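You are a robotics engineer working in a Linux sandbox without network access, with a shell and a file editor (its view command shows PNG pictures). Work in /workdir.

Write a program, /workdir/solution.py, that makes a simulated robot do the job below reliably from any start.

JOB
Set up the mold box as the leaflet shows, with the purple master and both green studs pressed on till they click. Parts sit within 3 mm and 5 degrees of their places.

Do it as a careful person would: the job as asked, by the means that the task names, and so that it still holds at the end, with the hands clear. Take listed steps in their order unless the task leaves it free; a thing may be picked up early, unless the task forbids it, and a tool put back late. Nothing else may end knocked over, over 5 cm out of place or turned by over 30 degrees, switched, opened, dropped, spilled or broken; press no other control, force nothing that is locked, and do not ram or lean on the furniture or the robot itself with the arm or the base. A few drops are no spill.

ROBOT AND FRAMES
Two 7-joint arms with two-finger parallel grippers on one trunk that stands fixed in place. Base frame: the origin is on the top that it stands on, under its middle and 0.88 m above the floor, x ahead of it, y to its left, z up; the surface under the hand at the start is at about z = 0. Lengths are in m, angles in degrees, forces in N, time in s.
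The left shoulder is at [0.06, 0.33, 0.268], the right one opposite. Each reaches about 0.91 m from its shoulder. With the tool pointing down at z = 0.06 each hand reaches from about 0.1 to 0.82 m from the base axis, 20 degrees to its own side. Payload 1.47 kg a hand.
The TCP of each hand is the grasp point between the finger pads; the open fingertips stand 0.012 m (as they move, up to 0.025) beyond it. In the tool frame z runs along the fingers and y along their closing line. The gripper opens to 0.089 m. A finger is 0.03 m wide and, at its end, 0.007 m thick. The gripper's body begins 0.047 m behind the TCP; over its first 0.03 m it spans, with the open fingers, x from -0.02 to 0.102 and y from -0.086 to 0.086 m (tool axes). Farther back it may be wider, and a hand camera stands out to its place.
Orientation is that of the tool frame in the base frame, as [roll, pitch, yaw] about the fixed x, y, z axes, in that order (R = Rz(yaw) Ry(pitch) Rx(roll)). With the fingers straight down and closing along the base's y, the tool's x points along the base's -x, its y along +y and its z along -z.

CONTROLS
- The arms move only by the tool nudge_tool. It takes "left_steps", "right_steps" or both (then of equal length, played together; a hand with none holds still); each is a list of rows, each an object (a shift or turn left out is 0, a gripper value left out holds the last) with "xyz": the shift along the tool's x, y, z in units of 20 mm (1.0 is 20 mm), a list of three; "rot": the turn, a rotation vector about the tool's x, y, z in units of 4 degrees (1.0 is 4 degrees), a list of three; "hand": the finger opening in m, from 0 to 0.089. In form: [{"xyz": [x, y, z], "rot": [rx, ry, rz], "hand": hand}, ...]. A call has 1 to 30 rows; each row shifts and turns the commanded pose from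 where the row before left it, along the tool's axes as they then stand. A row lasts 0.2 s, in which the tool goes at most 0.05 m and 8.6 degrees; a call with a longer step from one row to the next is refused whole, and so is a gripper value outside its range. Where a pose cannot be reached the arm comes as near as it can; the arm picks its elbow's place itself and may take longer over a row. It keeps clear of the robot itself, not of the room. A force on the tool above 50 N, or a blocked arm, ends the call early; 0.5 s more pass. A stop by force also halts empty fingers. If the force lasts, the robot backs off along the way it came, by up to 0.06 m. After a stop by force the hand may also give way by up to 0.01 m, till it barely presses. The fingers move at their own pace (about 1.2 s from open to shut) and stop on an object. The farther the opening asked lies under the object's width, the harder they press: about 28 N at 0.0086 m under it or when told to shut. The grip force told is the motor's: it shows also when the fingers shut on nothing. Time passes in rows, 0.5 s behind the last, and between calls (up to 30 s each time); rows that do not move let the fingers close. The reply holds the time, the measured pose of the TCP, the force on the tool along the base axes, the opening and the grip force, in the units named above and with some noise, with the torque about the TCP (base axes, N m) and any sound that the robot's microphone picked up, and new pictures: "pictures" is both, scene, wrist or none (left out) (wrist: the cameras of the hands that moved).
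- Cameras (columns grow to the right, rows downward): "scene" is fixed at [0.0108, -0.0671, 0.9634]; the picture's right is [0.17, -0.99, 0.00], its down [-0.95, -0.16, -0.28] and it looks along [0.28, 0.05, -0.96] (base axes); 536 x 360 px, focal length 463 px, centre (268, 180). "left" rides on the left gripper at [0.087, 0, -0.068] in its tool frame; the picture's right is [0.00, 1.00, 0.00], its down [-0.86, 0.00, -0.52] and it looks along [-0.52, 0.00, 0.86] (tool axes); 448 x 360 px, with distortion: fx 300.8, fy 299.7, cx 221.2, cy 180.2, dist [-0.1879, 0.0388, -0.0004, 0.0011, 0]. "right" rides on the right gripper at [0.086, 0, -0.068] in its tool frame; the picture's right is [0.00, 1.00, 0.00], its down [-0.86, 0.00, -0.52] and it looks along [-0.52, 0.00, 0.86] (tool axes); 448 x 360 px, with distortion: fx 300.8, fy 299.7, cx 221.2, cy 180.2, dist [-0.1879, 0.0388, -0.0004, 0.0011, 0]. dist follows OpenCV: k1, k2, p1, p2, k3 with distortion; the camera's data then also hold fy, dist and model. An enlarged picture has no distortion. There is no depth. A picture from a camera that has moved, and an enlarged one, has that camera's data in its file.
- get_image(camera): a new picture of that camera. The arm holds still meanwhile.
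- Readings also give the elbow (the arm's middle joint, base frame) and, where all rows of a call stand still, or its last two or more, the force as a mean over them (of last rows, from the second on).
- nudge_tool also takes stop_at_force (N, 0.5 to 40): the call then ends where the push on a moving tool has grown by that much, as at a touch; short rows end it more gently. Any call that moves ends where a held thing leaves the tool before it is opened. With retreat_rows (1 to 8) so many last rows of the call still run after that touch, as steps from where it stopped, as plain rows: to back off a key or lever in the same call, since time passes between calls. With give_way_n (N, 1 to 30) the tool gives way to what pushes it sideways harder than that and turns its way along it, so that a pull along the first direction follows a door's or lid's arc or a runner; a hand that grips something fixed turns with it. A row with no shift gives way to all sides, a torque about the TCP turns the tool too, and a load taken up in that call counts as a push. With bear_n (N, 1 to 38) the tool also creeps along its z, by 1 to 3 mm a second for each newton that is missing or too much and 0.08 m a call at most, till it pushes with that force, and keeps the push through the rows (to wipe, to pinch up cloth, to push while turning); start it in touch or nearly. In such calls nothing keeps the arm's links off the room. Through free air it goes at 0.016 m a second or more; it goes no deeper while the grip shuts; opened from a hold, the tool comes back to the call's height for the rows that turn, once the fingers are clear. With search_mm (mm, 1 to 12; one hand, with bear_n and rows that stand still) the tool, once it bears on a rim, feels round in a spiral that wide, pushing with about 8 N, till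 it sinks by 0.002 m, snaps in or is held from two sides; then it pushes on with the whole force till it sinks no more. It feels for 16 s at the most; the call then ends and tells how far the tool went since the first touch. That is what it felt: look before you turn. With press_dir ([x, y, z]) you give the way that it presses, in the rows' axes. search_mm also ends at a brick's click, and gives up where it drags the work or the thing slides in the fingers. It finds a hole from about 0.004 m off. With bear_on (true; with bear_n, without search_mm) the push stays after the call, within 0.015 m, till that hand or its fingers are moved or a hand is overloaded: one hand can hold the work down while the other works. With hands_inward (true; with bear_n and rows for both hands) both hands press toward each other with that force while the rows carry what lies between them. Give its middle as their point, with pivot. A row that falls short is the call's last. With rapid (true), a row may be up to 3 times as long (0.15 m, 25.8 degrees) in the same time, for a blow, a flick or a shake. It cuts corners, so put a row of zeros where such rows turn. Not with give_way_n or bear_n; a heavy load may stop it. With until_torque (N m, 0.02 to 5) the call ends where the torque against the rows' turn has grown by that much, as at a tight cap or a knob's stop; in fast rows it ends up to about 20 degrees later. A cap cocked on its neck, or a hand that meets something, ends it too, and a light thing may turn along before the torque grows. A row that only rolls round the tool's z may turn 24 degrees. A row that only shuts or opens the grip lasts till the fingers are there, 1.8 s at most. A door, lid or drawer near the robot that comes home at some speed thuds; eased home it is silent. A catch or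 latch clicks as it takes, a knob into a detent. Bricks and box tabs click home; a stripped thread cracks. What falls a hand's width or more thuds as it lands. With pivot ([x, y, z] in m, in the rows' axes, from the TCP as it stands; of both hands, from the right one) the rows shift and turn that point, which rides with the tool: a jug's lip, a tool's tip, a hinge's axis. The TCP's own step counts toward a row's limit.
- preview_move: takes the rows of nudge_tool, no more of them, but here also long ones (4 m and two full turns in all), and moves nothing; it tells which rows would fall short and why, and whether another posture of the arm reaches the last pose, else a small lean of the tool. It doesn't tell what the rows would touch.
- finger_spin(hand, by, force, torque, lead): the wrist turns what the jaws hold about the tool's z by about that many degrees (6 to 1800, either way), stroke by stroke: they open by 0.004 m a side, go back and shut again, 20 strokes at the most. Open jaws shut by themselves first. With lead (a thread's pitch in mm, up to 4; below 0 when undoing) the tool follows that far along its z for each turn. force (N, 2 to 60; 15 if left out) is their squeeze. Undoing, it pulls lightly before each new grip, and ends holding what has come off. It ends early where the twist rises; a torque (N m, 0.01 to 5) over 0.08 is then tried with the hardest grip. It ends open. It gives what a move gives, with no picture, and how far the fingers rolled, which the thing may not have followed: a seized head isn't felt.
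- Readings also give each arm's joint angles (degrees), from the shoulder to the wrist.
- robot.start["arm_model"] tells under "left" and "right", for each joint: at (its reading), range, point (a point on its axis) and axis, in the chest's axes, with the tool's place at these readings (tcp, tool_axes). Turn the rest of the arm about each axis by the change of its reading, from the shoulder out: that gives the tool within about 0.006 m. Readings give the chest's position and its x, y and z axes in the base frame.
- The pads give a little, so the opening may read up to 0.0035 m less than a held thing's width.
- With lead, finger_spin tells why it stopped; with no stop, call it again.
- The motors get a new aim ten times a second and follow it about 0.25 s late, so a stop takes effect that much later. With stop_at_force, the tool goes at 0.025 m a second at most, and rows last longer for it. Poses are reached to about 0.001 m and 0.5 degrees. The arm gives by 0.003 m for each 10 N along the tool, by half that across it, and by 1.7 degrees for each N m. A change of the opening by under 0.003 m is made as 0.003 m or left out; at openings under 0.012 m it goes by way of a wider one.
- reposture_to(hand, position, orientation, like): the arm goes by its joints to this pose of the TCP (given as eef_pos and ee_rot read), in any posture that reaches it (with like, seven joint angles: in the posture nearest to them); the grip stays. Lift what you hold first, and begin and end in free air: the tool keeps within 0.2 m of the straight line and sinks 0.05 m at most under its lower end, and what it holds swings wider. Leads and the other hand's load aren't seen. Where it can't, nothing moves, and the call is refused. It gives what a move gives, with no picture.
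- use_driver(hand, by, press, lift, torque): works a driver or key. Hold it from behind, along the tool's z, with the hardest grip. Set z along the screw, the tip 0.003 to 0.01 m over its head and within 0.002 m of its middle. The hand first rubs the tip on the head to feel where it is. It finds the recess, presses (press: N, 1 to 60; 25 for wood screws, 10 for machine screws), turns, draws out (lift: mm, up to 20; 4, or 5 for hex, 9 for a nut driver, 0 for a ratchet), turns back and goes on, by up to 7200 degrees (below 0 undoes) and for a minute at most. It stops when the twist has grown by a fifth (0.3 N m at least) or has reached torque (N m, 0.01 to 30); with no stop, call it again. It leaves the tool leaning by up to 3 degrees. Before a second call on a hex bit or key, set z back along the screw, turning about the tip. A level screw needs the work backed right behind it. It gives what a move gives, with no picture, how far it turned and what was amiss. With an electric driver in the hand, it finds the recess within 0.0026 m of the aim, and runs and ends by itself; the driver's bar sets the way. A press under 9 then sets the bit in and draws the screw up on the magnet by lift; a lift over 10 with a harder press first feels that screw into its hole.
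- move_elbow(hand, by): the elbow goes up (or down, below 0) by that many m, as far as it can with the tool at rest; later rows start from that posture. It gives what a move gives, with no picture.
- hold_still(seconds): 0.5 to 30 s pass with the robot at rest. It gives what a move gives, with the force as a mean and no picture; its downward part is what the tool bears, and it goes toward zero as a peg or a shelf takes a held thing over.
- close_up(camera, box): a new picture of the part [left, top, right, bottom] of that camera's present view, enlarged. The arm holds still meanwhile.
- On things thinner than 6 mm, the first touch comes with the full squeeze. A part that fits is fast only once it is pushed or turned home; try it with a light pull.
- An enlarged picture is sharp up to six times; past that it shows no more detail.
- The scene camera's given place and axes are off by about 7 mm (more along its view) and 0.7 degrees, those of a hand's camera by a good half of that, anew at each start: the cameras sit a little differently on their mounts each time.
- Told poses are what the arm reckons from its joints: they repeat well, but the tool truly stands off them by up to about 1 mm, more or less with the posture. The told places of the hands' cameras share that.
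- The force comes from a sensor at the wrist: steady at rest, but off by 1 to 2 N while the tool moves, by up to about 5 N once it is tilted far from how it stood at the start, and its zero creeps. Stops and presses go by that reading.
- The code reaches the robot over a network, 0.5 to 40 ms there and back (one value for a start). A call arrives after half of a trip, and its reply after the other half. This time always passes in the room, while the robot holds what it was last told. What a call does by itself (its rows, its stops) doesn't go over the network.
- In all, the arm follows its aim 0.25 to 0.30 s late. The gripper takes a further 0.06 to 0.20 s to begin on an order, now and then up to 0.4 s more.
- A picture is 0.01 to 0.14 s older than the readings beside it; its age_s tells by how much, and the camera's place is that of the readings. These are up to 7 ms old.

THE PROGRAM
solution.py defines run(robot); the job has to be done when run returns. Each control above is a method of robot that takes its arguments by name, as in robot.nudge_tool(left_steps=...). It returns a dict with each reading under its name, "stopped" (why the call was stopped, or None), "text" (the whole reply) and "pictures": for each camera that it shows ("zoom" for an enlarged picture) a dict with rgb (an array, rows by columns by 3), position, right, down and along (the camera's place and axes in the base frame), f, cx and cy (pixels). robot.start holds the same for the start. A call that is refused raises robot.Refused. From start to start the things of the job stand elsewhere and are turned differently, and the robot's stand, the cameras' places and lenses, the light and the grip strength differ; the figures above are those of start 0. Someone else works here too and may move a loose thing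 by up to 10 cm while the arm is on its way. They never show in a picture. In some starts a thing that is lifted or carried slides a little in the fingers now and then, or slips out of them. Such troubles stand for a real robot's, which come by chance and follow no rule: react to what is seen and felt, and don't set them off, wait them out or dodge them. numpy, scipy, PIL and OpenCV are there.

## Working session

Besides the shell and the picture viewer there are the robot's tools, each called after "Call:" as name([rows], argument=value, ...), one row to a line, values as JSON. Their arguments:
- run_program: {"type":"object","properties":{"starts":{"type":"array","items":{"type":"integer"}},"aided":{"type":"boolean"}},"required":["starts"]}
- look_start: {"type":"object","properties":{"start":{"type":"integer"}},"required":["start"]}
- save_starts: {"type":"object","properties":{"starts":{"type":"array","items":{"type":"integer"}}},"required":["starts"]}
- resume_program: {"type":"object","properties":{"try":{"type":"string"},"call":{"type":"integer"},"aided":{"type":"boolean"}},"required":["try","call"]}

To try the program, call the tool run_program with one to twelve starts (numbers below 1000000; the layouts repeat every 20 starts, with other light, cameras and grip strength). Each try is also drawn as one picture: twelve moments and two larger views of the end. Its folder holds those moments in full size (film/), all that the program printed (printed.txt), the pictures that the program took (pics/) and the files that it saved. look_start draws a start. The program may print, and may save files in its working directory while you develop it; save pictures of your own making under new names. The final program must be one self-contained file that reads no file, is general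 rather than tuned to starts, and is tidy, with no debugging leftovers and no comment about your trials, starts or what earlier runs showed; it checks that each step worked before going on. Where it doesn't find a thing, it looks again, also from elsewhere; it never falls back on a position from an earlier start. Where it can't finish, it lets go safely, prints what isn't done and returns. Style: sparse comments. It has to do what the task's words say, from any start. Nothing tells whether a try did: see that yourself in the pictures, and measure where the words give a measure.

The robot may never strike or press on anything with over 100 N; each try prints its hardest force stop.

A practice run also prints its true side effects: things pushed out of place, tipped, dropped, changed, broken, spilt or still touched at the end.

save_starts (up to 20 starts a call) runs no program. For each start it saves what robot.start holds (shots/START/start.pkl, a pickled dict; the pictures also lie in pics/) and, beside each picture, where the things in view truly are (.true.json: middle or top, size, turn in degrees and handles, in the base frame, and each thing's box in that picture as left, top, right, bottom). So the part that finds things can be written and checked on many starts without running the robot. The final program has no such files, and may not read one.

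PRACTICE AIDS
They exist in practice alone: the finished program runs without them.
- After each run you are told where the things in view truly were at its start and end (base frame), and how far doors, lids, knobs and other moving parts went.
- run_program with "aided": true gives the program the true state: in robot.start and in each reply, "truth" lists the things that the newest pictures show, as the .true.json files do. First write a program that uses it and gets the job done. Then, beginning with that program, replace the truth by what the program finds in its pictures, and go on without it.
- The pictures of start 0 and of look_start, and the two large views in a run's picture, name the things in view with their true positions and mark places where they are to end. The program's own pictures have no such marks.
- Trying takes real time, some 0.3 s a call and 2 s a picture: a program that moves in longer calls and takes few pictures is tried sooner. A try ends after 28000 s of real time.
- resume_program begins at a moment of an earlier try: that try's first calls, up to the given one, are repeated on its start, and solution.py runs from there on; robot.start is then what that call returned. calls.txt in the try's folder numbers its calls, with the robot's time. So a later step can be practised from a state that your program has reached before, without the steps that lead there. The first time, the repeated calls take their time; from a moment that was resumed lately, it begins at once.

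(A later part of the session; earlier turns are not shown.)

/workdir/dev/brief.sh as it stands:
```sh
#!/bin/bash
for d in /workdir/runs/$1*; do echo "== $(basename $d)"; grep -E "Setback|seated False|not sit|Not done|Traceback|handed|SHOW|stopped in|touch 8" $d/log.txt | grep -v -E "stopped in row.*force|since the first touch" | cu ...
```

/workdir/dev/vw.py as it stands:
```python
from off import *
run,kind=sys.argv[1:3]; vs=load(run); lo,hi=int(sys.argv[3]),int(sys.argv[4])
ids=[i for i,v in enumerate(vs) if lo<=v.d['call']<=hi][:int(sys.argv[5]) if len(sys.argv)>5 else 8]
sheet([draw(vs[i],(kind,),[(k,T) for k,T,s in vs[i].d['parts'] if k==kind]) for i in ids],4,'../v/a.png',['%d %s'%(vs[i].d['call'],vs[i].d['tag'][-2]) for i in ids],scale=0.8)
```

Call:
run_program(starts=[124,116,139,120,121,122,123,127])

```text
start 124: the program ran to its end; ended at 628 s after 414 calls; force stops 0; side effects: none; picture: runs/040_start124/film.png
truly, at the start (base frame, m): grooved base middle [0.145, -0.1, 0.022], turned -9.0 degrees; blue wall middle [0.215, 0.245, 0.036], turned 0.0 degrees; orange wall middle [0.249, -0.205, 0.036], turned 0.0 degrees; blue wall middle [0.215, 0.185, 0.036], turned 0.0 degrees; orange wall middle [0.249, -0.265, 0.036], turned 0.0 degrees; paperweight master middle [0.126, 0.047, 0.02], turned 34.0 degrees; locating stud middle [0.26, -0.173, 0.016], turned 124.0 degrees; locating stud middle [0.329, -0.148, 0.016], turned 125.0 degrees; mold box leaflet middle [0.486, -0.079, 0.133], turned -90.0 degrees; ultraviolet lamp start button middle [0.318, -0.485, 0.1], slid to -0.0 (shut 0.0, open 0.003); ultraviolet lamp plug middle [0.622, -0.52, 0.24], turned -90.0 degrees; ultraviolet lamp middle [0.368, -0.42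, 0.048], turned -90.0 degrees; paint shaker cord middle [0.577, 0.167, 0.062]; mold making board middle [0.235, -0.01, 0.01], turned -90.0 degrees; paint shaker rubber cup middle [0.403, 0.23, 0.082], slid to -0.0 (shut 0.0, open 0.004); ultraviolet lamp tray middle [0.325, -0.42, 0.019], slid to 0.0 (shut 0.0, open 0.13)
truly, at the end (base frame, m): grooved base middle [0.186, -0.1, 0.022], turned -13.0 degrees; blue wall middle [0.194, -0.061, 0.048], turned -13.0 degrees; orange wall middle [0.224, -0.109, 0.048], turned 77.0 degrees; blue wall middle [0.176, -0.139, 0.048], turned -13.0 degrees; orange wall middle [0.146, -0.091, 0.048], turned -103.0 degrees; paperweight master middle [0.186, -0.1, 0.041], turned 34.0 degrees; locating stud middle [0.155, -0.119, 0.036], turned 58.0 degrees; locating stud middle [0.216, -0.081, 0.036], turned 57.0 degrees; ink bottle middle [0.518, -0.35, 0.578], turned -110.0 degrees; ink bottle middle [0.519, -0.304, 0.578], turned -58.0 degrees; ink bottle middle [0.515, -0.397, 0.578], turned -108.0 degrees; ink bottle middle [0.517, -0.252, 0.578], turned -100.0 degrees; ink bottle middle [0.517, -0.445, 0.578], turned -112.0 degrees; ink bottle middle [0.516, -0.493, 0.578], turned -91.0 degrees
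truly, parts that move: ultraviolet lamp start button slides from 0 (shut) to 3 (open) mm: -0 at the start, -0 to -0 on the way, -0 at the end; paint shaker rubber cup slides from 0 (shut) to 4 (open) mm: -0 at the start, -0 to -0 on the way, -0 at the end; ultraviolet lamp tray slides from 0 (shut) to 130 (open) mm: 0 at the start, 0 to 0 on the way, 0 at the end; resin stirrer power switch turns from 0 (shut) to 40 (open) degrees: -0 at the start, -0 to -0 on the way, -0 at the end; resin stirrer paddle turns from 0 (shut) to 360 (open) degrees: 0 at the start, 0 to 0 on the way, 0 at the end
The mold box is set up.
END calls 414 views 75 cpu 48

start 116: the program ran to its end; ended at 565 s after 395 calls; force stops 0; side effects: none; picture: runs/040_start116/film.png
truly, at the start (base frame, m): grooved base middle [0.168, 0.1, 0.022], turned -86.0 degrees; blue wall middle [0.215, 0.345, 0.036], turned 0.0 degrees; orange wall middle [0.249, -0.105, 0.036], turned 0.0 degrees; blue wall middle [0.215, 0.285, 0.036], turned 0.0 degrees; orange wall middle [0.249, -0.165, 0.036], turned 0.0 degrees; paperweight master middle [0.257, -0.03, 0.023], turned 97.0 degrees; locating stud middle [0.269, 0.23, 0.016], turned -63.0 degrees; locating stud middle [0.229, 0.39, 0.007], turned 168.0 degrees; paint shaker plug middle [0.623, 0.25, 0.24], turned -90.0 degrees; paint shaker rubber cup middle [0.403, 0.33, 0.082], slid to -0.0 (shut 0.0, open 0.004); mold box leaflet middle [0.46, 0.041, 0.133], turned -90.0 degrees; paint shaker middle [0.403, 0.33, 0.035], turned -90.0 degrees; resin stirrer plug middle [0.623, 0.45, 0.24], turned -90.0 degrees; paint shaker cord middle [0.577, 0.267, 0.062]; resin stirrer head middle [0.347, 0.55, 0.299], slid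 to 0.0 (shut 0.0, open 0.11); ultraviolet lamp middle [0.368, -0.32, 0.048], turned -90.0 degrees
truly, at the end (base frame, m): grooved base middle [0.181, 0.1, 0.022], turned -85.0 degrees; blue wall middle [0.221, 0.104, 0.048], turned 95.0 degrees; orange wall middle [0.185, 0.06, 0.048], turned 5.0 degrees; blue wall middle [0.141, 0.097, 0.048], turned 95.0 degrees; orange wall middle [0.178, 0.14, 0.048], turned 4.0 degrees; paperweight master middle [0.181, 0.1, 0.041], turned 126.0 degrees; locating stud middle [0.153, 0.123, 0.036], turned -53.0 degrees; locating stud middle [0.208, 0.077, 0.036], turned -77.0 degrees; ink bottle middle [0.517, -0.345, 0.578], turned -112.0 degrees; ink bottle middle [0.515, -0.297, 0.578], turned -108.0 degrees; ink bottle middle [0.516, -0.393, 0.578], turned -91.0 degrees; ink bottle middle [0.518, -0.25, 0.578], turned -110.0 degrees; ink bottle middle [0.519, -0.204, 0.578], turned -58.0 degrees; ink bottle middle [0.517, -0.152, 0.578], turned -100.0 degrees
truly, parts that move: paint shaker rubber cup slides from 0 (shut) to 4 (open) mm: -0 at the start, -0 to -0 on the way, -0 at the end; resin stirrer head slides from 0 (shut) to 110 (open) mm: 0 at the start, 0 to 0 on the way, 0 at the end; resin stirrer paddle turns from 0 (shut) to 360 (open) degrees: 0 at the start, 0 to 0 on the way, 0 at the end; ultraviolet lamp start button slides from 0 (shut) to 3 (open) mm: -0 at the start, -0 to -0 on the way, -0 at the end; ultraviolet lamp tray slides from 0 (shut) to 130 (open) mm: 0 at the start, 0 to 0 on the way, 0 at the end; resin stirrer power switch turns from 0 (shut) to 40 (open) degrees: -0 at the start, -0 to -0 on the way, -0 at the end; resin bench first stack first drawer slides from 0 (shut) to 380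 (open) mm: 0 at the start, 0 to 0 on the way, 0 at the end
The mold box is set up.
END calls 395 views 80 cpu 31

start 139: the program ran to its end; ended at 639 s after 429 calls; force stops 0; side effects: none; picture: runs/040_start139/film.png
truly, at the start (base frame, m): grooved base middle [0.229, 0.046, 0.022], turned -109.0 degrees; blue wall middle [0.215, 0.295, 0.036], turned 0.0 degrees; orange wall middle [0.249, -0.155, 0.036], turned 0.0 degrees; blue wall middle [0.215, 0.235, 0.036], turned 0.0 degrees; orange wall middle [0.249, -0.215, 0.036], turned 0.0 degrees; paperweight master middle [0.191, -0.104, 0.023], turned 111.0 degrees; locating stud middle [0.203, 0.212, 0.016], turned -104.0 degrees; locating stud middle [0.343, -0.113, 0.007], turned 25.0 degrees; paint shaker plug middle [0.623, 0.2, 0.24], turned -90.0 degrees; paint shaker rubber cup middle [0.403, 0.28, 0.082], slid to -0.0 (shut 0.0, open 0.004); mold box leaflet middle [0.455, -0.02, 0.133], turned -90.0 degrees; paint shaker middle [0.403, 0.28, 0.035], turned -90.0 degrees; ultraviolet lamp middle [0.368, -0.37, 0.048], turned -90.0 degrees; resin stirrer head middle [0.346, 0.5, 0.299], slid to 0.0 (shut 0.0, open 0.11); paint shaker cord middle [0.577, 0.217, 0.062]; resin stirrer plug middle [0.623, 0.4, 0.24], turned -90.0 degrees
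truly, at the end (base frame, m): grooved base middle [0.228, 0.048, 0.022], turned -110.0 degrees; blue wall middle [0.266, 0.034, 0.048], turned 71.0 degrees; orange wall middle [0.214, 0.01, 0.048], turned -19.0 degrees; blue wall middle [0.19, 0.061, 0.048], turned 71.0 degrees; orange wall middle [0.241, 0.085, 0.048], turned -20.0 degrees; paperweight master middle [0.228, 0.048, 0.041], turned 155.0 degrees; locating stud middle [0.212, 0.08, 0.036], turned -142.0 degrees; locating stud middle [0.243, 0.015, 0.036], turned -70.0 degrees; ink bottle middle [0.515, -0.347, 0.578], turned -108.0 degrees; ink bottle middle [0.518, -0.3, 0.578], turned -110.0 degrees; ink bottle middle [0.517, -0.395, 0.578], turned -112.0 degrees; ink bottle middle [0.519, -0.254, 0.578], turned -58.0 degrees; ink bottle middle [0.516, -0.443, 0.578], turned -91.0 degrees; ink bottle middle [0.517, -0.202, 0.578], turned -100.0 degrees; resin stirrer head middle [0.346, 0.5, 0.299], slid to 0.0 (shut 0.0, open 0.11)
truly, parts that move: paint shaker rubber cup slides from 0 (shut) to 4 (open) mm: -0 at the start, -0 to -0 on the way, -0 at the end; resin stirrer head slides from 0 (shut) to 110 (open) mm: 0 at the start, 0 to 0 on the way, 0 at the end; resin stirrer paddle turns from 0 (shut) to 360 (open) degrees: 0 at the start, 0 to 0 on the way, 0 at the end; ultraviolet lamp tray slides from 0 (shut) to 130 (open) mm: 0 at the start, 0 to 0 on the way, 0 at the end; resin stirrer power switch turns from 0 (shut) to 40 (open) degrees: -0 at the start, -0 to -0 on the way, -0 at the end; resin bench first stack first drawer slides from 0 (shut) to 380 (open) mm: 0 at the start, 0 to 0 on the way, 0 at the end; ultraviolet lamp start button slides from 0 (shut) to 3 (open) mm: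 -0 at the start, -0 to -0 on the way, -0 at the end
The mold box is set up.
END calls 429 views 74 cpu 36

start 120: the program ran to its end; ended at 498 s after 350 calls; force stops 0; side effects: none; picture: runs/040_start120/film.png
truly, at the start (base frame, m): grooved base middle [0.288, 0.028, 0.022], turned -92.0 degrees; blue wall middle [0.261, 0.284, 0.036], turned -2.0 degrees; orange wall middle [0.281, -0.166, 0.036], turned -2.0 degrees; blue wall middle [0.259, 0.224, 0.036], turned -2.0 degrees; orange wall middle [0.279, -0.226, 0.036], turned -2.0 degrees; paperweight master middle [0.179, -0.002, 0.023], turned -149.0 degrees; locating stud middle [0.21, 0.152, 0.016], turned 177.0 degrees; locating stud middle [0.341, -0.079, 0.016], turned -3.0 degrees; paint shaker rubber cup middle [0.453, 0.23, 0.082], slid to -0.0 (shut 0.0, open 0.004); ultraviolet lamp middle [0.418, -0.42, 0.048], turned -90.0 degrees; ultraviolet lamp start button middle [0.368, -0.485, 0.1], slid to -0.0 (shut 0.0, open 0.003); paint shaker plug middle [0.673, 0.15, 0.24], turned -90.0 degrees; mold box leaflet middle [0.495, -0.06, 0.133], turned -90.0 degrees; ultraviolet lamp tray middle [0.375, -0.42, 0.019], slid to 0.0 (shut 0.0, open 0.13); paint shaker middle [0.453, 0.23, 0.035], turned -90.0 degrees; resin stirrer head middle [0.396, 0.45, 0.299], slid to 0.0 (shut 0.0, open 0.11)
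truly, at the end (base frame, m): grooved base middle [0.288, 0.028, 0.022], turned -92.0 degrees; blue wall middle [0.329, 0.027, 0.048], turned -92.0 degrees; orange wall middle [0.287, -0.012, 0.048], turned -1.0 degrees; blue wall middle [0.249, 0.029, 0.048], turned -92.0 degrees; orange wall middle [0.29, 0.068, 0.048], turned -2.0 degrees; paperweight master middle [0.288, 0.028, 0.041], turned -133.0 degrees; locating stud middle [0.313, 0.002, 0.036], turned 125.0 degrees; locating stud middle [0.264, 0.054, 0.036], turned -153.0 degrees; ink bottle middle [0.568, -0.35, 0.578], turned -110.0 degrees; ink bottle middle [0.569, -0.304, 0.578], turned -58.0 degrees; ink bottle middle [0.565, -0.397, 0.578], turned -108.0 degrees; ink bottle middle [0.567, -0.252, 0.578], turned -100.0 degrees; ink bottle middle [0.567, -0.445, 0.578], turned -112.0 degrees; ink bottle middle [0.566, -0.493, 0.578], turned -91.0 degrees; resin stirrer head middle [0.396, 0.45, 0.299], slid to 0.0 (shut 0.0, open 0.11)
truly, parts that move: paint shaker rubber cup slides from 0 (shut) to 4 (open) mm: -0 at the start, -0 to -0 on the way, -0 at the end; ultraviolet lamp start button slides from 0 (shut) to 3 (open) mm: -0 at the start, -0 to -0 on the way, -0 at the end; ultraviolet lamp tray slides from 0 (shut) to 130 (open) mm: 0 at the start, 0 to 0 on the way, 0 at the end; resin stirrer head slides from 0 (shut) to 110 (open) mm: 0 at the start, 0 to 0 on the way, 0 at the end; resin stirrer paddle turns from 0 (shut) to 360 (open) degrees: 0 at the start, 0 to 0 on the way, 0 at the end; resin stirrer power switch turns from 0 (shut) to 40 (open) degrees: -0 at the start, -0 to -0 on the way, -0 at the end
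The mold box is set up.
END calls 350 views 67 cpu 22

start 121: the program ran to its end; ended at 547 s after 372 calls; force stops 0; side effects: none; picture: runs/040_start121/film.png
truly, at the start (base frame, m): grooved base middle [0.275, 0.113, 0.022], turned -92.0 degrees; blue wall middle [0.247, 0.369, 0.036], turned -2.0 degrees; orange wall middle [0.268, -0.082, 0.036], turned -2.0 degrees; blue wall middle [0.246, 0.309, 0.036], turned -2.0 degrees; orange wall middle [0.267, -0.142, 0.036], turned -2.0 degrees; paperweight master middle [0.192, -0.036, 0.023], turned -143.0 degrees; locating stud middle [0.176, 0.275, 0.016], turned 134.0 degrees; locating stud middle [0.244, -0.014, 0.016], turned 36.0 degrees; paint shaker rubber cup middle [0.453, 0.33, 0.082], slid to -0.0 (shut 0.0, open 0.004); mold box leaflet middle [0.491, 0.04, 0.133], turned -91.0 degrees; paint shaker middle [0.453, 0.33, 0.035], turned -90.0 degrees; resin stirrer paddle middle [0.348, 0.55, 0.184], turned to 0.0 degrees (shut 0.0, open 360.0); paint shaker plug middle [0.673, 0.25, 0.24], turned -90.0 degrees; resin stirrer plug middle [0.673, 0.45, 0.24], turned -90.0 degrees; resin stirrer power switch middle [0.399, 0.498, 0.035], turned to -0.0 degrees (shut 0.0, open 40.0); paint shaker cord middle [0.627, 0.267, 0.062]
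truly, at the end (base frame, m): grooved base middle [0.275, 0.114, 0.022], turned -92.0 degrees; blue wall middle [0.315, 0.113, 0.048], turned -92.0 degrees; orange wall middle [0.274, 0.074, 0.048], turned -2.0 degrees; blue wall middle [0.235, 0.115, 0.048], turned 88.0 degrees; orange wall middle [0.276, 0.154, 0.048], turned -2.0 degrees; paperweight master middle [0.275, 0.114, 0.041], turned -114.0 degrees; locating stud middle [0.3, 0.087, 0.036], turned -71.0 degrees; locating stud middle [0.251, 0.14, 0.036], turned -74.0 degrees; ink bottle middle [0.567, -0.345, 0.578], turned -112.0 degrees; ink bottle middle [0.565, -0.297, 0.578], turned -108.0 degrees; ink bottle middle [0.567, -0.393, 0.578], turned -91.0 degrees; ink bottle middle [0.568, -0.25, 0.578], turned -110.0 degrees; ink bottle middle [0.569, -0.203, 0.578], turned -58.0 degrees; ink bottle middle [0.567, -0.152, 0.578], turned -100.0 degrees
truly, parts that move: paint shaker rubber cup slides from 0 (shut) to 4 (open) mm: -0 at the start, -0 to -0 on the way, -0 at the end; resin stirrer paddle turns from 0 (shut) to 360 (open) degrees: 0 at the start, 0 to 0 on the way, 0 at the end; resin stirrer power switch turns from 0 (shut) to 40 (open) degrees: -0 at the start, -0 to -0 on the way, -0 at the end; ultraviolet lamp start button slides from 0 (shut) to 3 (open) mm: -0 at the start, -0 to -0 on the way, -0 at the end; ultraviolet lamp tray slides from 0 (shut) to 130 (open) mm: 0 at the start, 0 to 0 on the way, 0 at the end; resin bench first stack first drawer slides from 0 (shut) to 380 (open) mm: 0 at the start, 0 to 0 on the way, 0 at the end
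The mold box is set up.
END calls 372 views 65 cpu 26

start 122: the program ran to its end; ended at 486 s after 342 calls; force stops 0; side effects: none; picture: runs/040_start122/film.png
truly, at the start (base frame, m): grooved base middle [0.198, -0.1, 0.022], turned -94.0 degrees; blue wall middle [0.265, 0.248, 0.036], turned 0.0 degrees; orange wall middle [0.299, -0.202, 0.036], turned 0.0 degrees; blue wall middle [0.265, 0.188, 0.036], turned 0.0 degrees; orange wall middle [0.299, -0.262, 0.036], turned 0.0 degrees; paperweight master middle [0.209, 0.135, 0.023], turned 123.0 degrees; locating stud middle [0.214, 0.051, 0.016], turned 64.0 degrees; locating stud middle [0.304, -0.134, 0.016], turned 66.0 degrees; mold box leaflet middle [0.508, -0.079, 0.133], turned -90.0 degrees; ultraviolet lamp start button middle [0.368, -0.485, 0.1], slid to -0.0 (shut 0.0, open 0.003); ultraviolet lamp middle [0.418, -0.42, 0.048], turned -90.0 degrees; mold making board middle [0.285, -0.007, 0.01], turned -90.0 degrees; ultraviolet lamp plug middle [0.673, -0.52, 0.24], turned -90.0 degrees; ultraviolet lamp tray middle [0.375, -0.42, 0.019], slid to 0.0 (shut 0.0, open 0.13); paint shaker rubber cup middle [0.453, 0.23, 0.082], slid to -0.0 (shut 0.0, open 0.004); ultraviolet lamp cord middle [0.626, -0.497, 0.061]
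truly, at the end (base frame, m): grooved base middle [0.236, -0.101, 0.022], turned -95.0 degrees; blue wall middle [0.275, -0.104, 0.048], turned -95.0 degrees; orange wall middle [0.233, -0.141, 0.048], turned -4.0 degrees; blue wall middle [0.196, -0.098, 0.048], turned -95.0 degrees; orange wall middle [0.238, -0.061, 0.048], turned -5.0 degrees; paperweight master middle [0.236, -0.101, 0.041], turned 108.0 degrees; locating stud middle [0.259, -0.128, 0.036], turned 51.0 degrees; locating stud middle [0.212, -0.074, 0.036], turned 49.0 degrees; ink bottle middle [0.568, -0.35, 0.578], turned -110.0 degrees; ink bottle middle [0.569, -0.303, 0.578], turned -58.0 degrees; ink bottle middle [0.565, -0.397, 0.578], turned -108.0 degrees; ink bottle middle [0.567, -0.252, 0.578], turned -100.0 degrees; ink bottle middle [0.567, -0.445, 0.578], turned -112.0 degrees; ink bottle middle [0.567, -0.493, 0.578], turned -91.0 degrees; resin stirrer head middle [0.396, 0.45, 0.299], slid to 0.0 (shut 0.0, open 0.11)
truly, parts that move: ultraviolet lamp start button slides from 0 (shut) to 3 (open) mm: -0 at the start, -0 to -0 on the way, -0 at the end; ultraviolet lamp tray slides from 0 (shut) to 130 (open) mm: 0 at the start, 0 to 0 on the way, 0 at the end; paint shaker rubber cup slides from 0 (shut) to 4 (open) mm: -0 at the start, -0 to -0 on the way, -0 at the end; resin stirrer paddle turns from 0 (shut) to 360 (open) degrees: 0 at the start, 0 to 0 on the way, 0 at the end; resin stirrer power switch turns from 0 (shut) to 40 (open) degrees: -0 at the start, -0 to -0 on the way, -0 at the end; resin bench first stack first drawer slides from 0 (shut) to 380 (open) mm: 0 at the start, 0 to 0 on the way, 0 at the end; resin stirrer head slides from 0 (shut) to 110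 (open) mm: 0 at the start, 0 to 0 on the way, 0 at the end
The mold box is set up.
END calls 342 views 65 cpu 21

start 123: the program ran to its end; ended at 564 s after 382 calls; force stops 0; side effects: none; picture: runs/040_start123/film.png
truly, at the start (base frame, m): grooved base middle [0.207, 0.052, 0.022], turned 113.0 degrees; blue wall middle [0.228, 0.3, 0.036], turned 2.0 degrees; orange wall middle [0.277, -0.149, 0.036], turned 2.0 degrees; blue wall middle [0.23, 0.24, 0.036], turned 2.0 degrees; orange wall middle [0.279, -0.209, 0.036], turned 2.0 degrees; paperweight master middle [0.308, 0.195, 0.023], turned -66.0 degrees; locating stud middle [0.257, 0.333, 0.016], turned 88.0 degrees; mold box leaflet middle [0.489, -0.014, 0.133], turned -88.0 degrees; ultraviolet lamp middle [0.418, -0.37, 0.048], turned -90.0 degrees; paint shaker rubber cup middle [0.453, 0.28, 0.082], slid to -0.0 (shut 0.0, open 0.004); ultraviolet lamp tray middle [0.375, -0.37, 0.019], slid to 0.0 (shut 0.0, open 0.13); paint shaker plug middle [0.673, 0.2, 0.24], turned -90.0 degrees; paint shaker middle [0.453, 0.28, 0.035], turned -90.0 degrees; resin stirrer head middle [0.396, 0.5, 0.299], slid to 0.0 (shut 0.0, open 0.11); mold making board middle [0.256, 0.046, 0.01], turned -88.0 degrees; resin stirrer paddle middle [0.348, 0.5, 0.184], turned to 0.0 degrees (shut 0.0, open 360.0)
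truly, at the end (base frame, m): grooved base middle [0.207, 0.052, 0.022], turned 113.0 degrees; blue wall middle [0.228, 0.3, 0.036], turned 2.0 degrees; orange wall middle [0.277, -0.149, 0.036], turned 2.0 degrees; blue wall middle [0.23, 0.24, 0.036], turned 2.0 degrees; orange wall middle [0.279, -0.209, 0.036], turned 2.0 degrees; paperweight master middle [0.207, 0.052, 0.041], turned -141.0 degrees; locating stud middle [0.207, 0.095, 0.032], turned -73.0 degrees; ink bottle middle [0.565, -0.347, 0.578], turned -108.0 degrees; ink bottle middle [0.568, -0.3, 0.578], turned -110.0 degrees; ink bottle middle [0.567, -0.395, 0.578], turned -112.0 degrees; ink bottle middle [0.569, -0.254, 0.578], turned -58.0 degrees; ink bottle middle [0.566, -0.443, 0.578], turned -91.0 degrees; ink bottle middle [0.567, -0.202, 0.578], turned -100.0 degrees; resin stirrer head middle [0.396, 0.5, 0.299], slid to 0.0 (shut 0.0, open 0.11)
truly, parts that move: paint shaker rubber cup slides from 0 (shut) to 4 (open) mm: -0 at the start, -0 to -0 on the way, -0 at the end; ultraviolet lamp tray slides from 0 (shut) to 130 (open) mm: 0 at the start, 0 to 0 on the way, 0 at the end; resin stirrer head slides from 0 (shut) to 110 (open) mm: 0 at the start, 0 to 0 on the way, 0 at the end; resin stirrer paddle turns from 0 (shut) to 360 (open) degrees: 0 at the start, 0 to 0 on the way, 0 at the end; resin stirrer power switch turns from 0 (shut) to 40 (open) degrees: -0 at the start, -0 to -0 on the way, -0 at the end; resin bench first stack first drawer slides from 0 (shut) to 380 (open) mm: 0 at the start, 0 to 0 on the way, 0 at the end; ultraviolet lamp start button slides from 0 (shut) to 3 (open) mm: -0 at the start, -0 to -0 on the way, -0 at the end
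Not done, as too many setbacks. Not in place: stud, stud, blue wall, blue wall, orange wall, orange wall.
END calls 382 views 107 cpu 42

start 127: the program ran to its end; ended at 639 s after 432 calls; force stops 0; side effects: none; picture: runs/040_start127/film.png
truly, at the start (base frame, m): grooved base middle [0.3, -0.01, 0.022], turned -90.0 degrees; blue wall middle [0.265, 0.245, 0.036], turned 0.0 degrees; orange wall middle [0.299, -0.205, 0.036], turned 0.0 degrees; blue wall middle [0.265, 0.185, 0.036], turned 0.0 degrees; orange wall middle [0.299, -0.265, 0.036], turned 0.0 degrees; paperweight master middle [0.224, -0.155, 0.023], turned -79.0 degrees; locating stud middle [0.163, 0.195, 0.007], turned -111.0 degrees; locating stud middle [0.334, -0.103, 0.016], turned -49.0 degrees; mold box leaflet middle [0.517, -0.073, 0.133], turned -88.0 degrees; paint shaker rubber cup middle [0.453, 0.23, 0.082], slid to -0.0 (shut 0.0, open 0.004); mold making board middle [0.285, -0.01, 0.01], turned -90.0 degrees; paint shaker plug middle [0.673, 0.15, 0.24], turned -90.0 degrees; paint shaker middle [0.453, 0.23, 0.035], turned -90.0 degrees; paint shaker cord middle [0.627, 0.167, 0.062]; ultraviolet lamp middle [0.418, -0.42, 0.048], turned -90.0 degrees; ultraviolet lamp start button middle [0.368, -0.485, 0.1], slid to -0.0 (shut 0.0, open 0.003)
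truly, at the end (base frame, m): grooved base middle [0.302, -0.01, 0.022], turned -90.0 degrees; blue wall middle [0.342, -0.01, 0.048], turned -90.0 degrees; orange wall middle [0.302, -0.05, 0.048], turned 0.0 degrees; blue wall middle [0.262, -0.009, 0.048], turned -90.0 degrees; orange wall middle [0.301, 0.03, 0.048], turned 0.0 degrees; paperweight master middle [0.302, -0.01, 0.041], turned -34.0 degrees; locating stud middle [0.327, -0.036, 0.036], turned -138.0 degrees; locating stud middle [0.276, 0.015, 0.036], turned 10.0 degrees; ink bottle middle [0.568, -0.35, 0.578], turned -110.0 degrees; ink bottle middle [0.569, -0.304, 0.578], turned -58.0 degrees; ink bottle middle [0.565, -0.397, 0.578], turned -108.0 degrees; ink bottle middle [0.567, -0.252, 0.578], turned -100.0 degrees; ink bottle middle [0.567, -0.445, 0.578], turned -112.0 degrees; ink bottle middle [0.566, -0.493, 0.578], turned -91.0 degrees
truly, parts that move: paint shaker rubber cup slides from 0 (shut) to 4 (open) mm: -0 at the start, -0 to -0 on the way, -0 at the end; ultraviolet lamp start button slides from 0 (shut) to 3 (open) mm: -0 at the start, -0 to -0 on the way, -0 at the end; ultraviolet lamp tray slides from 0 (shut) to 130 (open) mm: 0 at the start, 0 to 0 on the way, 0 at the end; resin stirrer power switch turns from 0 (shut) to 40 (open) degrees: -0 at the start, -0 to -0 on the way, -0 at the end; resin bench first stack first drawer slides from 0 (shut) to 380 (open) mm: 0 at the start, 0 to 0 on the way, 0 at the end; resin stirrer paddle turns from 0 (shut) to 360 (open) degrees: 0 at the start, 0 to 0 on the way, 0 at the end
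The mold box is set up.
END calls 432 views 79 cpu 34
```

```bash
cd /workdir/dev; ./brief.sh 040; grep -l leant /workdir/runs/040*/log.txt; grep -v "hardest press" /workdir/runs/040_start123/log.txt | cut -c1-200 | head -120
```

```text
== 040_start116
Setback: the stud is not where it was
Setback: the stud is not where it was
Setback: the stud is not where it was
   refused 0 picks 10 wall-touches 4
== 040_start120
Setback: the fingers missed the stud
   refused 0 picks 10 wall-touches 6
== 040_start121
   refused 0 picks 10 wall-touches 4
== 040_start122
   refused 0 picks 10 wall-touches 4
== 040_start123
Setback: the stud is not where it was
Setback: the stud is not where it was
Setback: the stud is not where it was
Setback: the stud is not where it was
Setback: the stud is not where it was
Setback: the stud is not where it was
Setback: the stud is not where it was
Setback: the stud is not where it was
Setback: the stud is not where it was
Setback: the stud is not where it was
Setback: the stud is not where it was
Setback: the stud is not where it was
Setback: the stud is not where it was
Setback: the stud is not where it was
Setback: the stud is not where it was
Setback: the stud is not where it was
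Not done, as too many setbacks. Not in place: stud, stud, blue wall, blue wall, orange wall, orange wall.
   refused 0 picks 3 wall-touches 0
== 040_start124
Setback: reposture_to was refused: it found no way there; nothing moved
   refused 1 picks 13 wall-touches 4
== 040_start127
Setback: the fingers missed the stud
      #347 touch 8 at [-4.5  0.3 -0.4]
Setback: the orange wall did not go into its groove
  seated False drift 0.0 [2] orange [0.302  0.0306 0.0477] tilt 0 az 180 | no truth
   refused 0 picks 12 wall-touches 18
== 040_start139
Setback: the stud slipped out of the fingers
      #349 touch 8 at [-3.3  0.9  0.3]
Setback: the orange wall did not go into its groove
   refused 0 picks 12 wall-touches 16
STEP #0 draw_back ['master'] t=0 cpu=0
STEP #1 find_board ['master'] t=3 cpu=0
STEP #15 calibrate ['master'] t=32 cpu=2
calibrated left [-0.1  3.3  7.5] [ 0.07 -0.08  0.55] 0.23 [4, 4, 4, 4, 4, 4] no truth
STEP #31 calibrate ['master'] t=60 cpu=2
calibrated right [ 1.7  2.  -6.1] [ 0.1  0.1 -0.1] 0.13 [4, 4, 4, 4, 4, 4] no truth
STEP #48 find_parts ['master'] t=85 cpu=3
survey board [0.2574 0.0466] 2.0 base [0.2074 0.0524 0.027 ] [('orange', 'ruth'), ('orange', 'ruth'), ('master', 'ruth'), ('stud', 'ruth'), ('stud', 'ruth'), ('blue', 'ruth'), ('blue', 'ruth')]
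STEP #55 advance ['master'] t=94 cpu=4
    shade 1.05
    shade 1.01
  inspect 0.18 left master [0.3071 0.1945 0.023 ] tilt 0 az -19 | no truth
  refine 0.09 n48 master [0.3072 0.1944 0.023 ] tilt 0 az -19 | no truth
  picked #68 left head -45 w 0.0381 in_hand [-0.      0.      0.0229] q [-21. -46.  50. 159.  39.  60. -47.]
  base True [0.2065 0.0519 0.0267] -157.0 0.02 [3] no truth
  HELD master not in view 0.0381
      #74 touch 5 at [-0.5 -0.1  5.5]
  let go #74 [0.206  0.0518 0.0651] part [0.206  0.0517 0.0422] head -120 q [  0. -25.  68. 158.  39.  38. -86.]
      #78 touch 4 at [-0.3 -0.5  5.2]
      #79 nudge_tool ['heard: snap']
      #79 touch 20 at [-0.2 -0.8 28.9]
  base True [0.2066 0.0516 0.0267] -157.1 0.02 [4] no truth
STEP #81 advance ['stud'] t=130 cpu=5
  inspect 0.30 left stud [0.2253 0.3235 0.016 ] tilt 90 az -88 | no truth
  refine 0.14 n48 stud [0.2264 0.3243 0.016 ] tilt 90 az -88 | no truth
  picked #101 right head 92 w 0.0135 in_hand [-0.0058  0.      0.02  ] q [ 52.  59.  49.  59. -42.  77.   1.]
      #106 touch 2.5 at [-0.1  0.3 30. ]
  let go #106 [0.2968 0.1741 0.036 ] part [0.2927 0.1782 0.016 ] head -45 q [ 38.  36.  30. 107. -25.  44. 126.]
  inspect 0.14 right stud [0.2929 0.1788 0.016 ] tilt 90 az 135 | no truth
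  refine 0.01 n48 stud [0.2925 0.1785 0.016 ] tilt 90 az 134 | no truth
  picked #121 right head 134 w 0.0124 in_hand [-0.005   0.      0.0204] q [ 28.  32.  45. 103. -26.  57. -51.]
      #126 touch 2.5 at [-0.3  0.3 30.1]
  let go #126 [0.2133 0.0641 0.078 ] part [0.2048 0.0493 0.0657] head -120 q [  45.   72.   40.   55.  -17.  129. -155.]
  inspect 0.57 left stud [0.2066 0.095  0.034 ] tilt 90 az 23 | no truth
  refine 1.54 n48 stud [0.2082 0.0959 0.034 ] tilt 90 az 22 | no truth
Setback: the stud is not where it was
  inspect 0.52 left stud [0.2069 0.0953 0.034 ] tilt 90 az 22 | no truth
  refine 1.55 n48 stud [0.2082 0.0958 0.034 ] tilt 90 az 22 | no truth
Setback: the stud is not where it was
  inspect 0.50 left stud [0.2067 0.0954 0.034 ] tilt 90 az 22 | no truth
  refine 1.53 n48 stud [0.2079 0.0958 0.034 ] tilt 90 az 22 | no truth
Setback: the stud is not where it was
  inspect 0.37 right stud [0.2075 0.0959 0.034 ] tilt 90 az 21 | no truth
  refine 1.55 n48 stud [0.2084 0.096  0.034 ] tilt 90 az 22 | no truth
Setback: the stud is not where it was
  inspect 0.33 left stud [0.2067 0.0952 0.034 ] tilt 90 az 20 | no truth
  refine 1.58 n48 stud [0.2081 0.0956 0.034 ] tilt 90 az 22 | no truth
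Setback: the stud is not where it was
  inspect 0.45 left stud [0.2068 0.0953 0.034 ] tilt 90 az 22 | no truth
  refine 1.56 n48 stud [0.208  0.0961 0.034 ] tilt 90 az 22 | no truth
Setback: the stud is not where it was
  inspect 0.65 left stud [0.2066 0.0953 0.034 ] tilt 90 az 21 | no truth
  refine 1.58 n48 stud [0.2081 0.0959 0.034 ] tilt 90 az 22 | no truth
Setback: the stud is not where it was
  inspect 0.36 right stud [0.2076 0.096  0.034 ] tilt 90 az 21 | no truth
  refine 1.57 n48 stud [0.2081 0.0958 0.034 ] tilt 90 az 22 | no truth
Setback: the stud is not where it was
  inspect 0.87 left stud [0.2067 0.0952 0.034 ] tilt 90 az 22 | no truth
  refine 1.61 n48 stud [0.2082 0.0957 0.034 ] tilt 90 az 22 | no truth
Setback: the stud is not where it was
  inspect 0.46 left stud [0.2065 0.0954 0.034 ] tilt 90 az 22 | no truth
  refine 1.59 n48 stud [0.2081 0.0957 0.034 ] tilt 90 az 22 | no truth
Setback: the stud is not where it was
  inspect 0.67 right stud [0.2074 0.0959 0.034 ] tilt 90 az 22 | no truth
  refine 1.57 n48 stud [0.2079 0.0958 0.034 ] tilt 90 az 22 | no truth
Setback: the stud is not where it was
  inspect 0.28 right stud [0.2074 0.0959 0.034 ] tilt 90 az 21 | no truth
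  refine 1.50 n48 stud [0.2088 0.0963 0.034 ] tilt 90 az 22 | no truth
Setback: the stud is not where it was
  inspect 0.27 left stud [0.2065 0.0953 0.034 ] tilt 90 az 21 | no truth
  refine 1.51 n48 stud [0.2082 0.0957 0.034 ] tilt 90 az 22 | no truth
Setback: the stud is not where it was
  inspect 0.49 right stud [0.2074 0.0959 0.034 ] tilt 90 az 22 | no truth
  refine 1.56 n48 stud [0.2082 0.096  0.034 ] tilt 90 az 22 | no truth
Setback: the stud is not where it was
  inspect 0.31 right stud [0.2072 0.0959 0.034 ] tilt 90 az 24 | no truth
  refine 1.59 n48 stud [0.2082 0.0958 0.034 ] tilt 90 az 22 | no truth
Setback: the stud is not where it was
  inspect 0.44 right stud [0.2075 0.096  0.034 ] tilt 90 az 22 | no truth
  refine 1.54 n48 stud [0.2086 0.0963 0.034 ] tilt 90 az 22 | no truth
Setback: the stud is not where it was
Not done, as too many setbacks. Not in place: stud, stud, blue wall, blue wall, orange wall, orange wall.
END calls 382 views 107 cpu 42
```

```bash
cd /workdir/dev; python3 vw.py 040_start123 stud 120 160 8; for r in 116 120 127 139; do echo == $r; grep -v "hardest press" /workdir/runs/040_start$r/log.txt | grep -B9 -A3 Setback | cut -c1-200 ; done
```

```text
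== 116
  picked #132 right head 135 w 0.0136 in_hand [-0.0034  0.      0.0187] q [ 26.   6.  49. 132.  -7.  45. -55.]
  base True [0.1811 0.1003 0.0269] -175.6 0.00 [2] no truth
  HELD stud not in view 0.0136
      #138 touch 5 at [-0.9  0.1  9.1]
      #139 nudge_tool ['heard: snap']
      #139 touch 9 at [-0.7 -0.   4. ]
  let go #139 [0.151  0.1255 0.0546] part [0.1536 0.1233 0.0359] head 140 q [ 29.  24.  49. 128. -29.  39. -40.]
  base True [0.1807 0.0997 0.0271] -175.5 0.01 [2] no truth
STEP #142 advance ['stud'] t=198 cpu=9
Setback: the stud is not where it was
Setback: the stud is not where it was
Setback: the stud is not where it was
  inspect 0.81 left stud [0.2299 0.3904 0.007 ] tilt 90 az 78 | no truth
  refine 0.01 n48 stud [0.2295 0.3899 0.007 ] tilt 90 az 78 | no truth
  picked #207 right head 90 w 0.0136 in_hand [-0.0055 -0.      0.021 ] q [ 60.  60.  35.  53. -30.  64.  -2.]
== 120
  HELD stud not in view 0.0136
      #145 touch 5 at [0.2 0.2 9.4]
      #146 touch 9 at [0.2 0.2 9.4]
      #147 nudge_tool ['the left tool went since the first touch: [0.0001, 0.0007, -0.0058]', 'heard: snap', 'stopped in row 3 (left hand): it sank and bears again, or is held from two sides; the comm
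  let go #147 [0.2632 0.0551 0.0552] part [0.2654 0.0529 0.036 ] head -47 q [ 36.  -4.  18. 155.   2.  29.   5.]
  base True [0.2895 0.0268 0.0265] 178.4 0.04 [4] no truth
STEP #150 advance ['stud'] t=232 cpu=14
  inspect 0.06 left stud [0.211  0.1512 0.016 ] tilt 90 az 177 | no truth
  refine 0.02 n48 stud [0.2096 0.154  0.016 ] tilt 90 az 177 | no truth
Setback: the fingers missed the stud
  inspect 0.48 left stud [0.2009 0.08   0.016 ] tilt 90 az 173 | no truth
  refine 0.08 n48 stud [0.2012 0.0803 0.016 ] tilt 90 az 174 | no truth
  picked #188 left head 174 w 0.0139 in_hand [-0.0047  0.      0.0209] q [  34.  -32.   29.  162.   20.   48. -140.]
== 127
      #75 nudge_tool ['the left tool went since the first touch: [-0.0007, 0.0013, -0.0056]', 'stopped in row 3 (left hand): it sank and bears again, or is held from two sides; the commanded pose is n
  let go #75 [ 0.3008 -0.0095  0.065 ] part [ 0.3013 -0.0097  0.0424] head 180 q [  27.    7.   27.  140.   -6.   33. -121.]
      #79 touch 4 at [ 0.2 -0.6  5. ]
      #80 nudge_tool ['heard: snap']
      #80 touch 20 at [ 0.2 -0.4 28.7]
  base True [ 0.3016 -0.0102  0.0271] -179.8 0.08 [3] no truth
STEP #82 advance ['stud'] t=130 cpu=6
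  inspect 0.16 right stud [ 0.3352 -0.1021  0.016 ] tilt 90 az -50 | no truth
  refine 0.01 n48 stud [ 0.3352 -0.1021  0.016 ] tilt 90 az -50 | no truth
Setback: the fingers missed the stud
  inspect 0.36 right stud [ 0.2718 -0.1625  0.016 ] tilt 90 az -45 | no truth
  refine 0.06 n48 stud [ 0.2715 -0.1621  0.016 ] tilt 90 az -43 | no truth
  picked #115 right head 137 w 0.0141 in_hand [-0.0107 -0.      0.0207] q [ 36. -32.   5. 165.   4.  48. -99.]
--
      #336 touch 7 at [ 1.5  0.1 11.2]
      #338 touch 7 at [-1.4  0.2 10.8]
      #340 touch 7 at [ 0.8  1.4 10.8]
      #342 touch 7 at [ 0.5 -2.3 10.9]
      #344 touch 7 at [ 0.3  0.3 10.8]
      #346 touch 7 at [ 2.5  0.2 11.3]
      #347 touch 8 at [-4.5  0.3 -0.4]
      #348 touch 7 at [-4.7  0.4 10.9]
      #350 touch 7 at [-0.3  0.3 11. ]
Setback: the orange wall did not go into its groove
      #355 touch 2.5 at [-0.  -0.4 36.1]
  let go #355 [ 0.3065 -0.1314  0.0703] part [ 0.307  -0.1315  0.0421] head 180 q [  55.  -12.  -17.  159.   -7.   32. -136.]
  refine 0.24 n48 blue [ 0.3419 -0.0097  0.0478] tilt 0 az -91 | no truth
== 139
  let go #77 [0.2287 0.0461 0.0642] part [0.2288 0.0458 0.0424] head 120 q [ 20.   8.  45. 140. -10.  34. -46.]
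      #81 touch 4 at [-0.1 -0.2  5.3]
      #82 touch 20 at [ 0.4  0.6 29.7]
      #83 nudge_tool ['heard: snap']
      #83 touch 38 at [ 0.3  0.5 28.9]
  base True [0.2286 0.046  0.0269] 161.2 0.02 [4] no truth
STEP #85 advance ['stud'] t=133 cpu=5
  inspect 0.34 right stud [0.2008 0.2114 0.016 ] tilt 90 az -96 | no truth
  picked #99 right head 84 w 0.0137 in_hand [0.0075 0.     0.0206] q [ 38.  29.  43. 105. -23.  55.   6.]
Setback: the stud slipped out of the fingers
  inspect 0.10 left stud [0.2366 0.1679 0.016 ] tilt 90 az -5 | no truth
  refine 0.01 n48 stud [0.2359 0.167  0.016 ] tilt 90 az -5 | no truth
  picked #137 right head -5 w 0.0137 in_hand [-0.0053 -0.      0.021 ] q [ 54.  19.  18. 112.  -8.  50.  80.]
--
      #340 touch 7 at [-1.5  0.7 10. ]
      #342 touch 7 at [ 1.4 -0.4 10.2]
      #344 touch 7 at [-1.2 -1.1  9.8]
      #346 touch 7 at [ 1.1  2.6 10. ]
      #348 touch 7 at [-0.1  0.5 10.1]
      #349 touch 8 at [-3.3  0.9  0.3]
      #350 touch 7 at [-3.2  1.2 10.1]
      #352 touch 7 at [ 1.5 -0.7 10. ]
      #354 touch 7 at [-1.4  0.5  9.9]
Setback: the orange wall did not go into its groove
      #359 touch 2.5 at [ 0.2  0.6 35.1]
  let go #359 [ 0.2339 -0.0894  0.069 ] part [ 0.2342 -0.0893  0.0411] head 0 q [ 34. -17.  23. 163.  12.  32.  46.]
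  refine 0.09 n48 blue [0.2649 0.034  0.0478] tilt 0 az -109 | no truth
```

View /workdir/v/a.png

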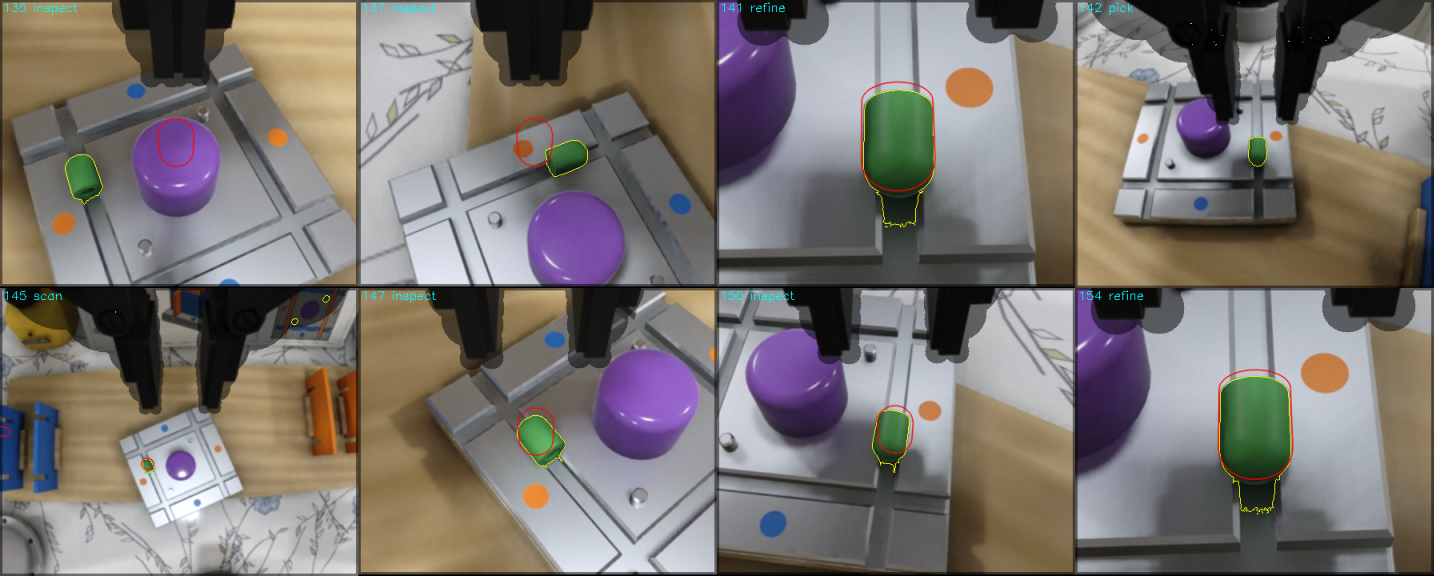

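```bash
cd /workdir/dev; python3 vw.py 040_start116 stud 142 200 12; for r in 127 139; do echo == $r; grep -v "hardest press" /workdir/runs/040_start$r/log.txt | grep -B24 -A22 "Setback: the orange" | cut -c1-160 ; done
```

```text
== 127
  refine 0.47 n48 blue [ 0.3427 -0.0085  0.0484] tilt 0 az -91 | no truth
  seated True drift -1.5 [3] blue [ 0.3424 -0.0085  0.0484] tilt 0 az -90 | no truth
  refine 0.07 n39 blue [ 0.2631 -0.0091  0.0484] tilt 0 az -90 | no truth
  seated True drift -0.5 [3] blue [ 0.2624 -0.0091  0.0484] tilt 0 az -90 | no truth
  refine 0.90 n48 orange [ 0.2989 -0.2056  0.036 ] tilt 0 az 179 | no truth
  refine 1.21 n48 orange [ 0.299  -0.2045  0.036 ] tilt 0 az -180 | no truth
  picked #314 right head -180 w 0.0059 in_hand [-0.0005  0.      0.0282] q [  50.  -39.  -22.  160.  -16.   58. -139.]
  base True [ 0.302  -0.0096  0.0265] 179.8 0.07 [3] no truth
  HELD orange not in view 0.0059
      #321 touch 3 at [0.4 0.9 7.7]
      #324 touch 7 at [ 0.3 -0.8 18.6]
      #328 touch 7 at [ 0.9 -0.  11.1]
      #330 touch 7 at [ 0.2  0.5 11. ]
      #332 touch 7 at [ 0.4 -1.2 10.9]
      #334 touch 7 at [ 0.3  0.3 10.9]
      #336 touch 7 at [ 1.5  0.1 11.2]
      #338 touch 7 at [-1.4  0.2 10.8]
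      #340 touch 7 at [ 0.8  1.4 10.8]
      #342 touch 7 at [ 0.5 -2.3 10.9]
      #344 touch 7 at [ 0.3  0.3 10.8]
      #346 touch 7 at [ 2.5  0.2 11.3]
      #347 touch 8 at [-4.5  0.3 -0.4]
      #348 touch 7 at [-4.7  0.4 10.9]
      #350 touch 7 at [-0.3  0.3 11. ]
Setback: the orange wall did not go into its groove
      #355 touch 2.5 at [-0.  -0.4 36.1]
  let go #355 [ 0.3065 -0.1314  0.0703] part [ 0.307  -0.1315  0.0421] head 180 q [  55.  -12.  -17.  159.   -7.   32. -136.]
  refine 0.24 n48 blue [ 0.3419 -0.0097  0.0478] tilt 0 az -91 | no truth
  seated True drift -0.1 [3] blue [ 0.3418 -0.0097  0.0478] tilt 0 az -90 | no truth
  refine 0.28 n46 blue [ 0.2621 -0.009   0.0478] tilt 0 az -91 | no truth
  seated True drift -0.4 [3] blue [ 0.2618 -0.009   0.0478] tilt 0 az -90 | no truth
  refine 0.31 n48 orange [ 0.3065 -0.1315  0.036 ] tilt 0 az 180 | no truth
  refine 0.37 n48 orange [ 0.3065 -0.1316  0.036 ] tilt 0 az 180 | no truth
  picked #375 right head 180 w 0.0059 in_hand [-0.0005  0.      0.0282] q [  56.  -26.  -17.  153.   -9.   53. -133.]
  base True [ 0.302  -0.0094  0.0265] 179.7 0.09 [3] no truth
  HELD orange not in view 0.0059
      #382 touch 3 at [0.4 0.6 7.1]
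      #385 touch 7 at [ 0.2 -0.2 13.4]
      #389 touch 7 at [-0.1  0.1  5.1]
  let go #389 [ 0.3013 -0.0493  0.0759] part [ 0.3017 -0.0494  0.0477] head 180 q [  62.   -3.  -12.  149.   -1.   34. -130.]
STEP #390 advance ['orange'] t=582 cpu=33
  refine 0.31 n41 orange [ 0.3008 -0.05    0.0474] tilt 0 az 180 | no truth
  seated True drift 0.0 [2] orange [ 0.3015 -0.0496  0.0474] tilt 0 az 180 | no truth
  refine 0.75 n48 orange [ 0.2994 -0.265   0.036 ] tilt 0 az 179 | no truth
  refine 0.61 n48 orange [ 0.2994 -0.2646  0.036 ] tilt 0 az 180 | no truth
  picked #406 right head 180 w 0.0059 in_hand [-0.0004  0.      0.0282] q [  53.  -52.  -37.  162.  -31.   66. -138.]
  base True [ 0.3017 -0.0096  0.0269] 179.6 0.02 [2] no truth
== 139
STEP #303 advance ['orange'] t=475 cpu=34
  refine 0.07 n31 blue [0.2673 0.035  0.048 ] tilt 0 az -110 | no truth
  seated True drift -0.8 [3] blue [0.267  0.0351 0.048 ] tilt 0 az -109 | no truth
  refine 0.24 n48 blue [0.1907 0.061  0.048 ] tilt 0 az -109 | no truth
  seated True drift -0.5 [3] blue [0.1912 0.0608 0.048 ] tilt 0 az -109 | no truth
  refine 0.88 n48 orange [ 0.2483 -0.1556  0.036 ] tilt 0 az 180 | no truth
  refine 0.61 n48 orange [ 0.2483 -0.1544  0.036 ] tilt 0 az -179 | no truth
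  picked #320 right head 1 w 0.0061 in_hand [0.0003 0.     0.0279] q [  8. -48.  34. 162.  28.  64.  19.]
  base True [0.2287 0.0475 0.0269] 161.1 0.01 [3] no truth
  HELD orange not in view 0.0061
      #327 touch 3 at [-0.2  0.3  7. ]
      #332 touch 7 at [ 0.   0.7 10.1]
      #334 touch 7 at [-0.2 -0.7 10.1]
      #336 touch 7 at [ 0.6  1.4 10.2]
      #338 touch 7 at [ 0.1  0.2 10.1]
      #340 touch 7 at [-1.5  0.7 10. ]
      #342 touch 7 at [ 1.4 -0.4 10.2]
      #344 touch 7 at [-1.2 -1.1  9.8]
      #346 touch 7 at [ 1.1  2.6 10. ]
      #348 touch 7 at [-0.1  0.5 10.1]
      #349 touch 8 at [-3.3  0.9  0.3]
      #350 touch 7 at [-3.2  1.2 10.1]
      #352 touch 7 at [ 1.5 -0.7 10. ]
      #354 touch 7 at [-1.4  0.5  9.9]
Setback: the orange wall did not go into its groove
      #359 touch 2.5 at [ 0.2  0.6 35.1]
  let go #359 [ 0.2339 -0.0894  0.069 ] part [ 0.2342 -0.0893  0.0411] head 0 q [ 34. -17.  23. 163.  12.  32.  46.]
  refine 0.09 n48 blue [0.2649 0.034  0.0478] tilt 0 az -109 | no truth
  seated True drift -0.3 [3] blue [0.2648 0.034  0.0478] tilt 0 az -110 | no truth
  refine 0.26 n48 blue [0.1891 0.0601 0.0478] tilt 0 az -110 | no truth
  seated True drift 0.5 [3] blue [0.1892 0.0601 0.0478] tilt 0 az -110 | no truth
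  refine 0.45 n48 orange [ 0.2344 -0.09    0.036 ] tilt 0 az -180 | no truth
  refine 1.04 n48 orange [ 0.2344 -0.0893  0.036 ] tilt 0 az -180 | no truth
  picked #378 right head 0 w 0.0061 in_hand [-0.0003  0.      0.0277] q [ 40. -31.  14. 156.   9.  54.  46.]
  base True [0.2271 0.0475 0.0272] 160.4 0.03 [3] no truth
  HELD orange not in view 0.0061
      #385 touch 3 at [-0.1 -0.1  6.7]
      #390 touch 7 at [0.2 0.7 5.2]
  let go #390 [0.2143 0.0104 0.0758] part [0.214  0.0105 0.0481] head -19 q [ 35.  -2.  31. 148.   2.  34.  83.]
STEP #391 advance ['orange'] t=587 cpu=35
  refine 0.19 n47 orange [0.2143 0.0097 0.0481] tilt 0 az 160 | no truth
  seated True drift 0.0 [3] orange [0.2137 0.0094 0.0481] tilt 0 az 160 | no truth
  refine 0.85 n48 orange [ 0.2485 -0.2158  0.036 ] tilt 0 az 179 | no truth
  refine 0.20 n48 orange [ 0.2485 -0.2151  0.036 ] tilt 0 az -180 | no truth
  picked #408 right head 180 w 0.0061 in_hand [ 0.0001 -0.      0.0284] q [  12.  -54.   19.  168.   17.   66. -163.]
  base True [0.2272 0.0473 0.027 ] 160.5 0.00 [2] no truth
  HELD orange not in view 0.0061/workdir/dev/off.py:20: RuntimeWarning: invalid value encountered in cast
  h=cv2.convexHull((v.pixels(carry(T,OUTLINES[k]))*16).astype(np.int32)); cv2.polylines(im,[h],True,(255,0,0),1,cv2.LINE_AA,4)
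```

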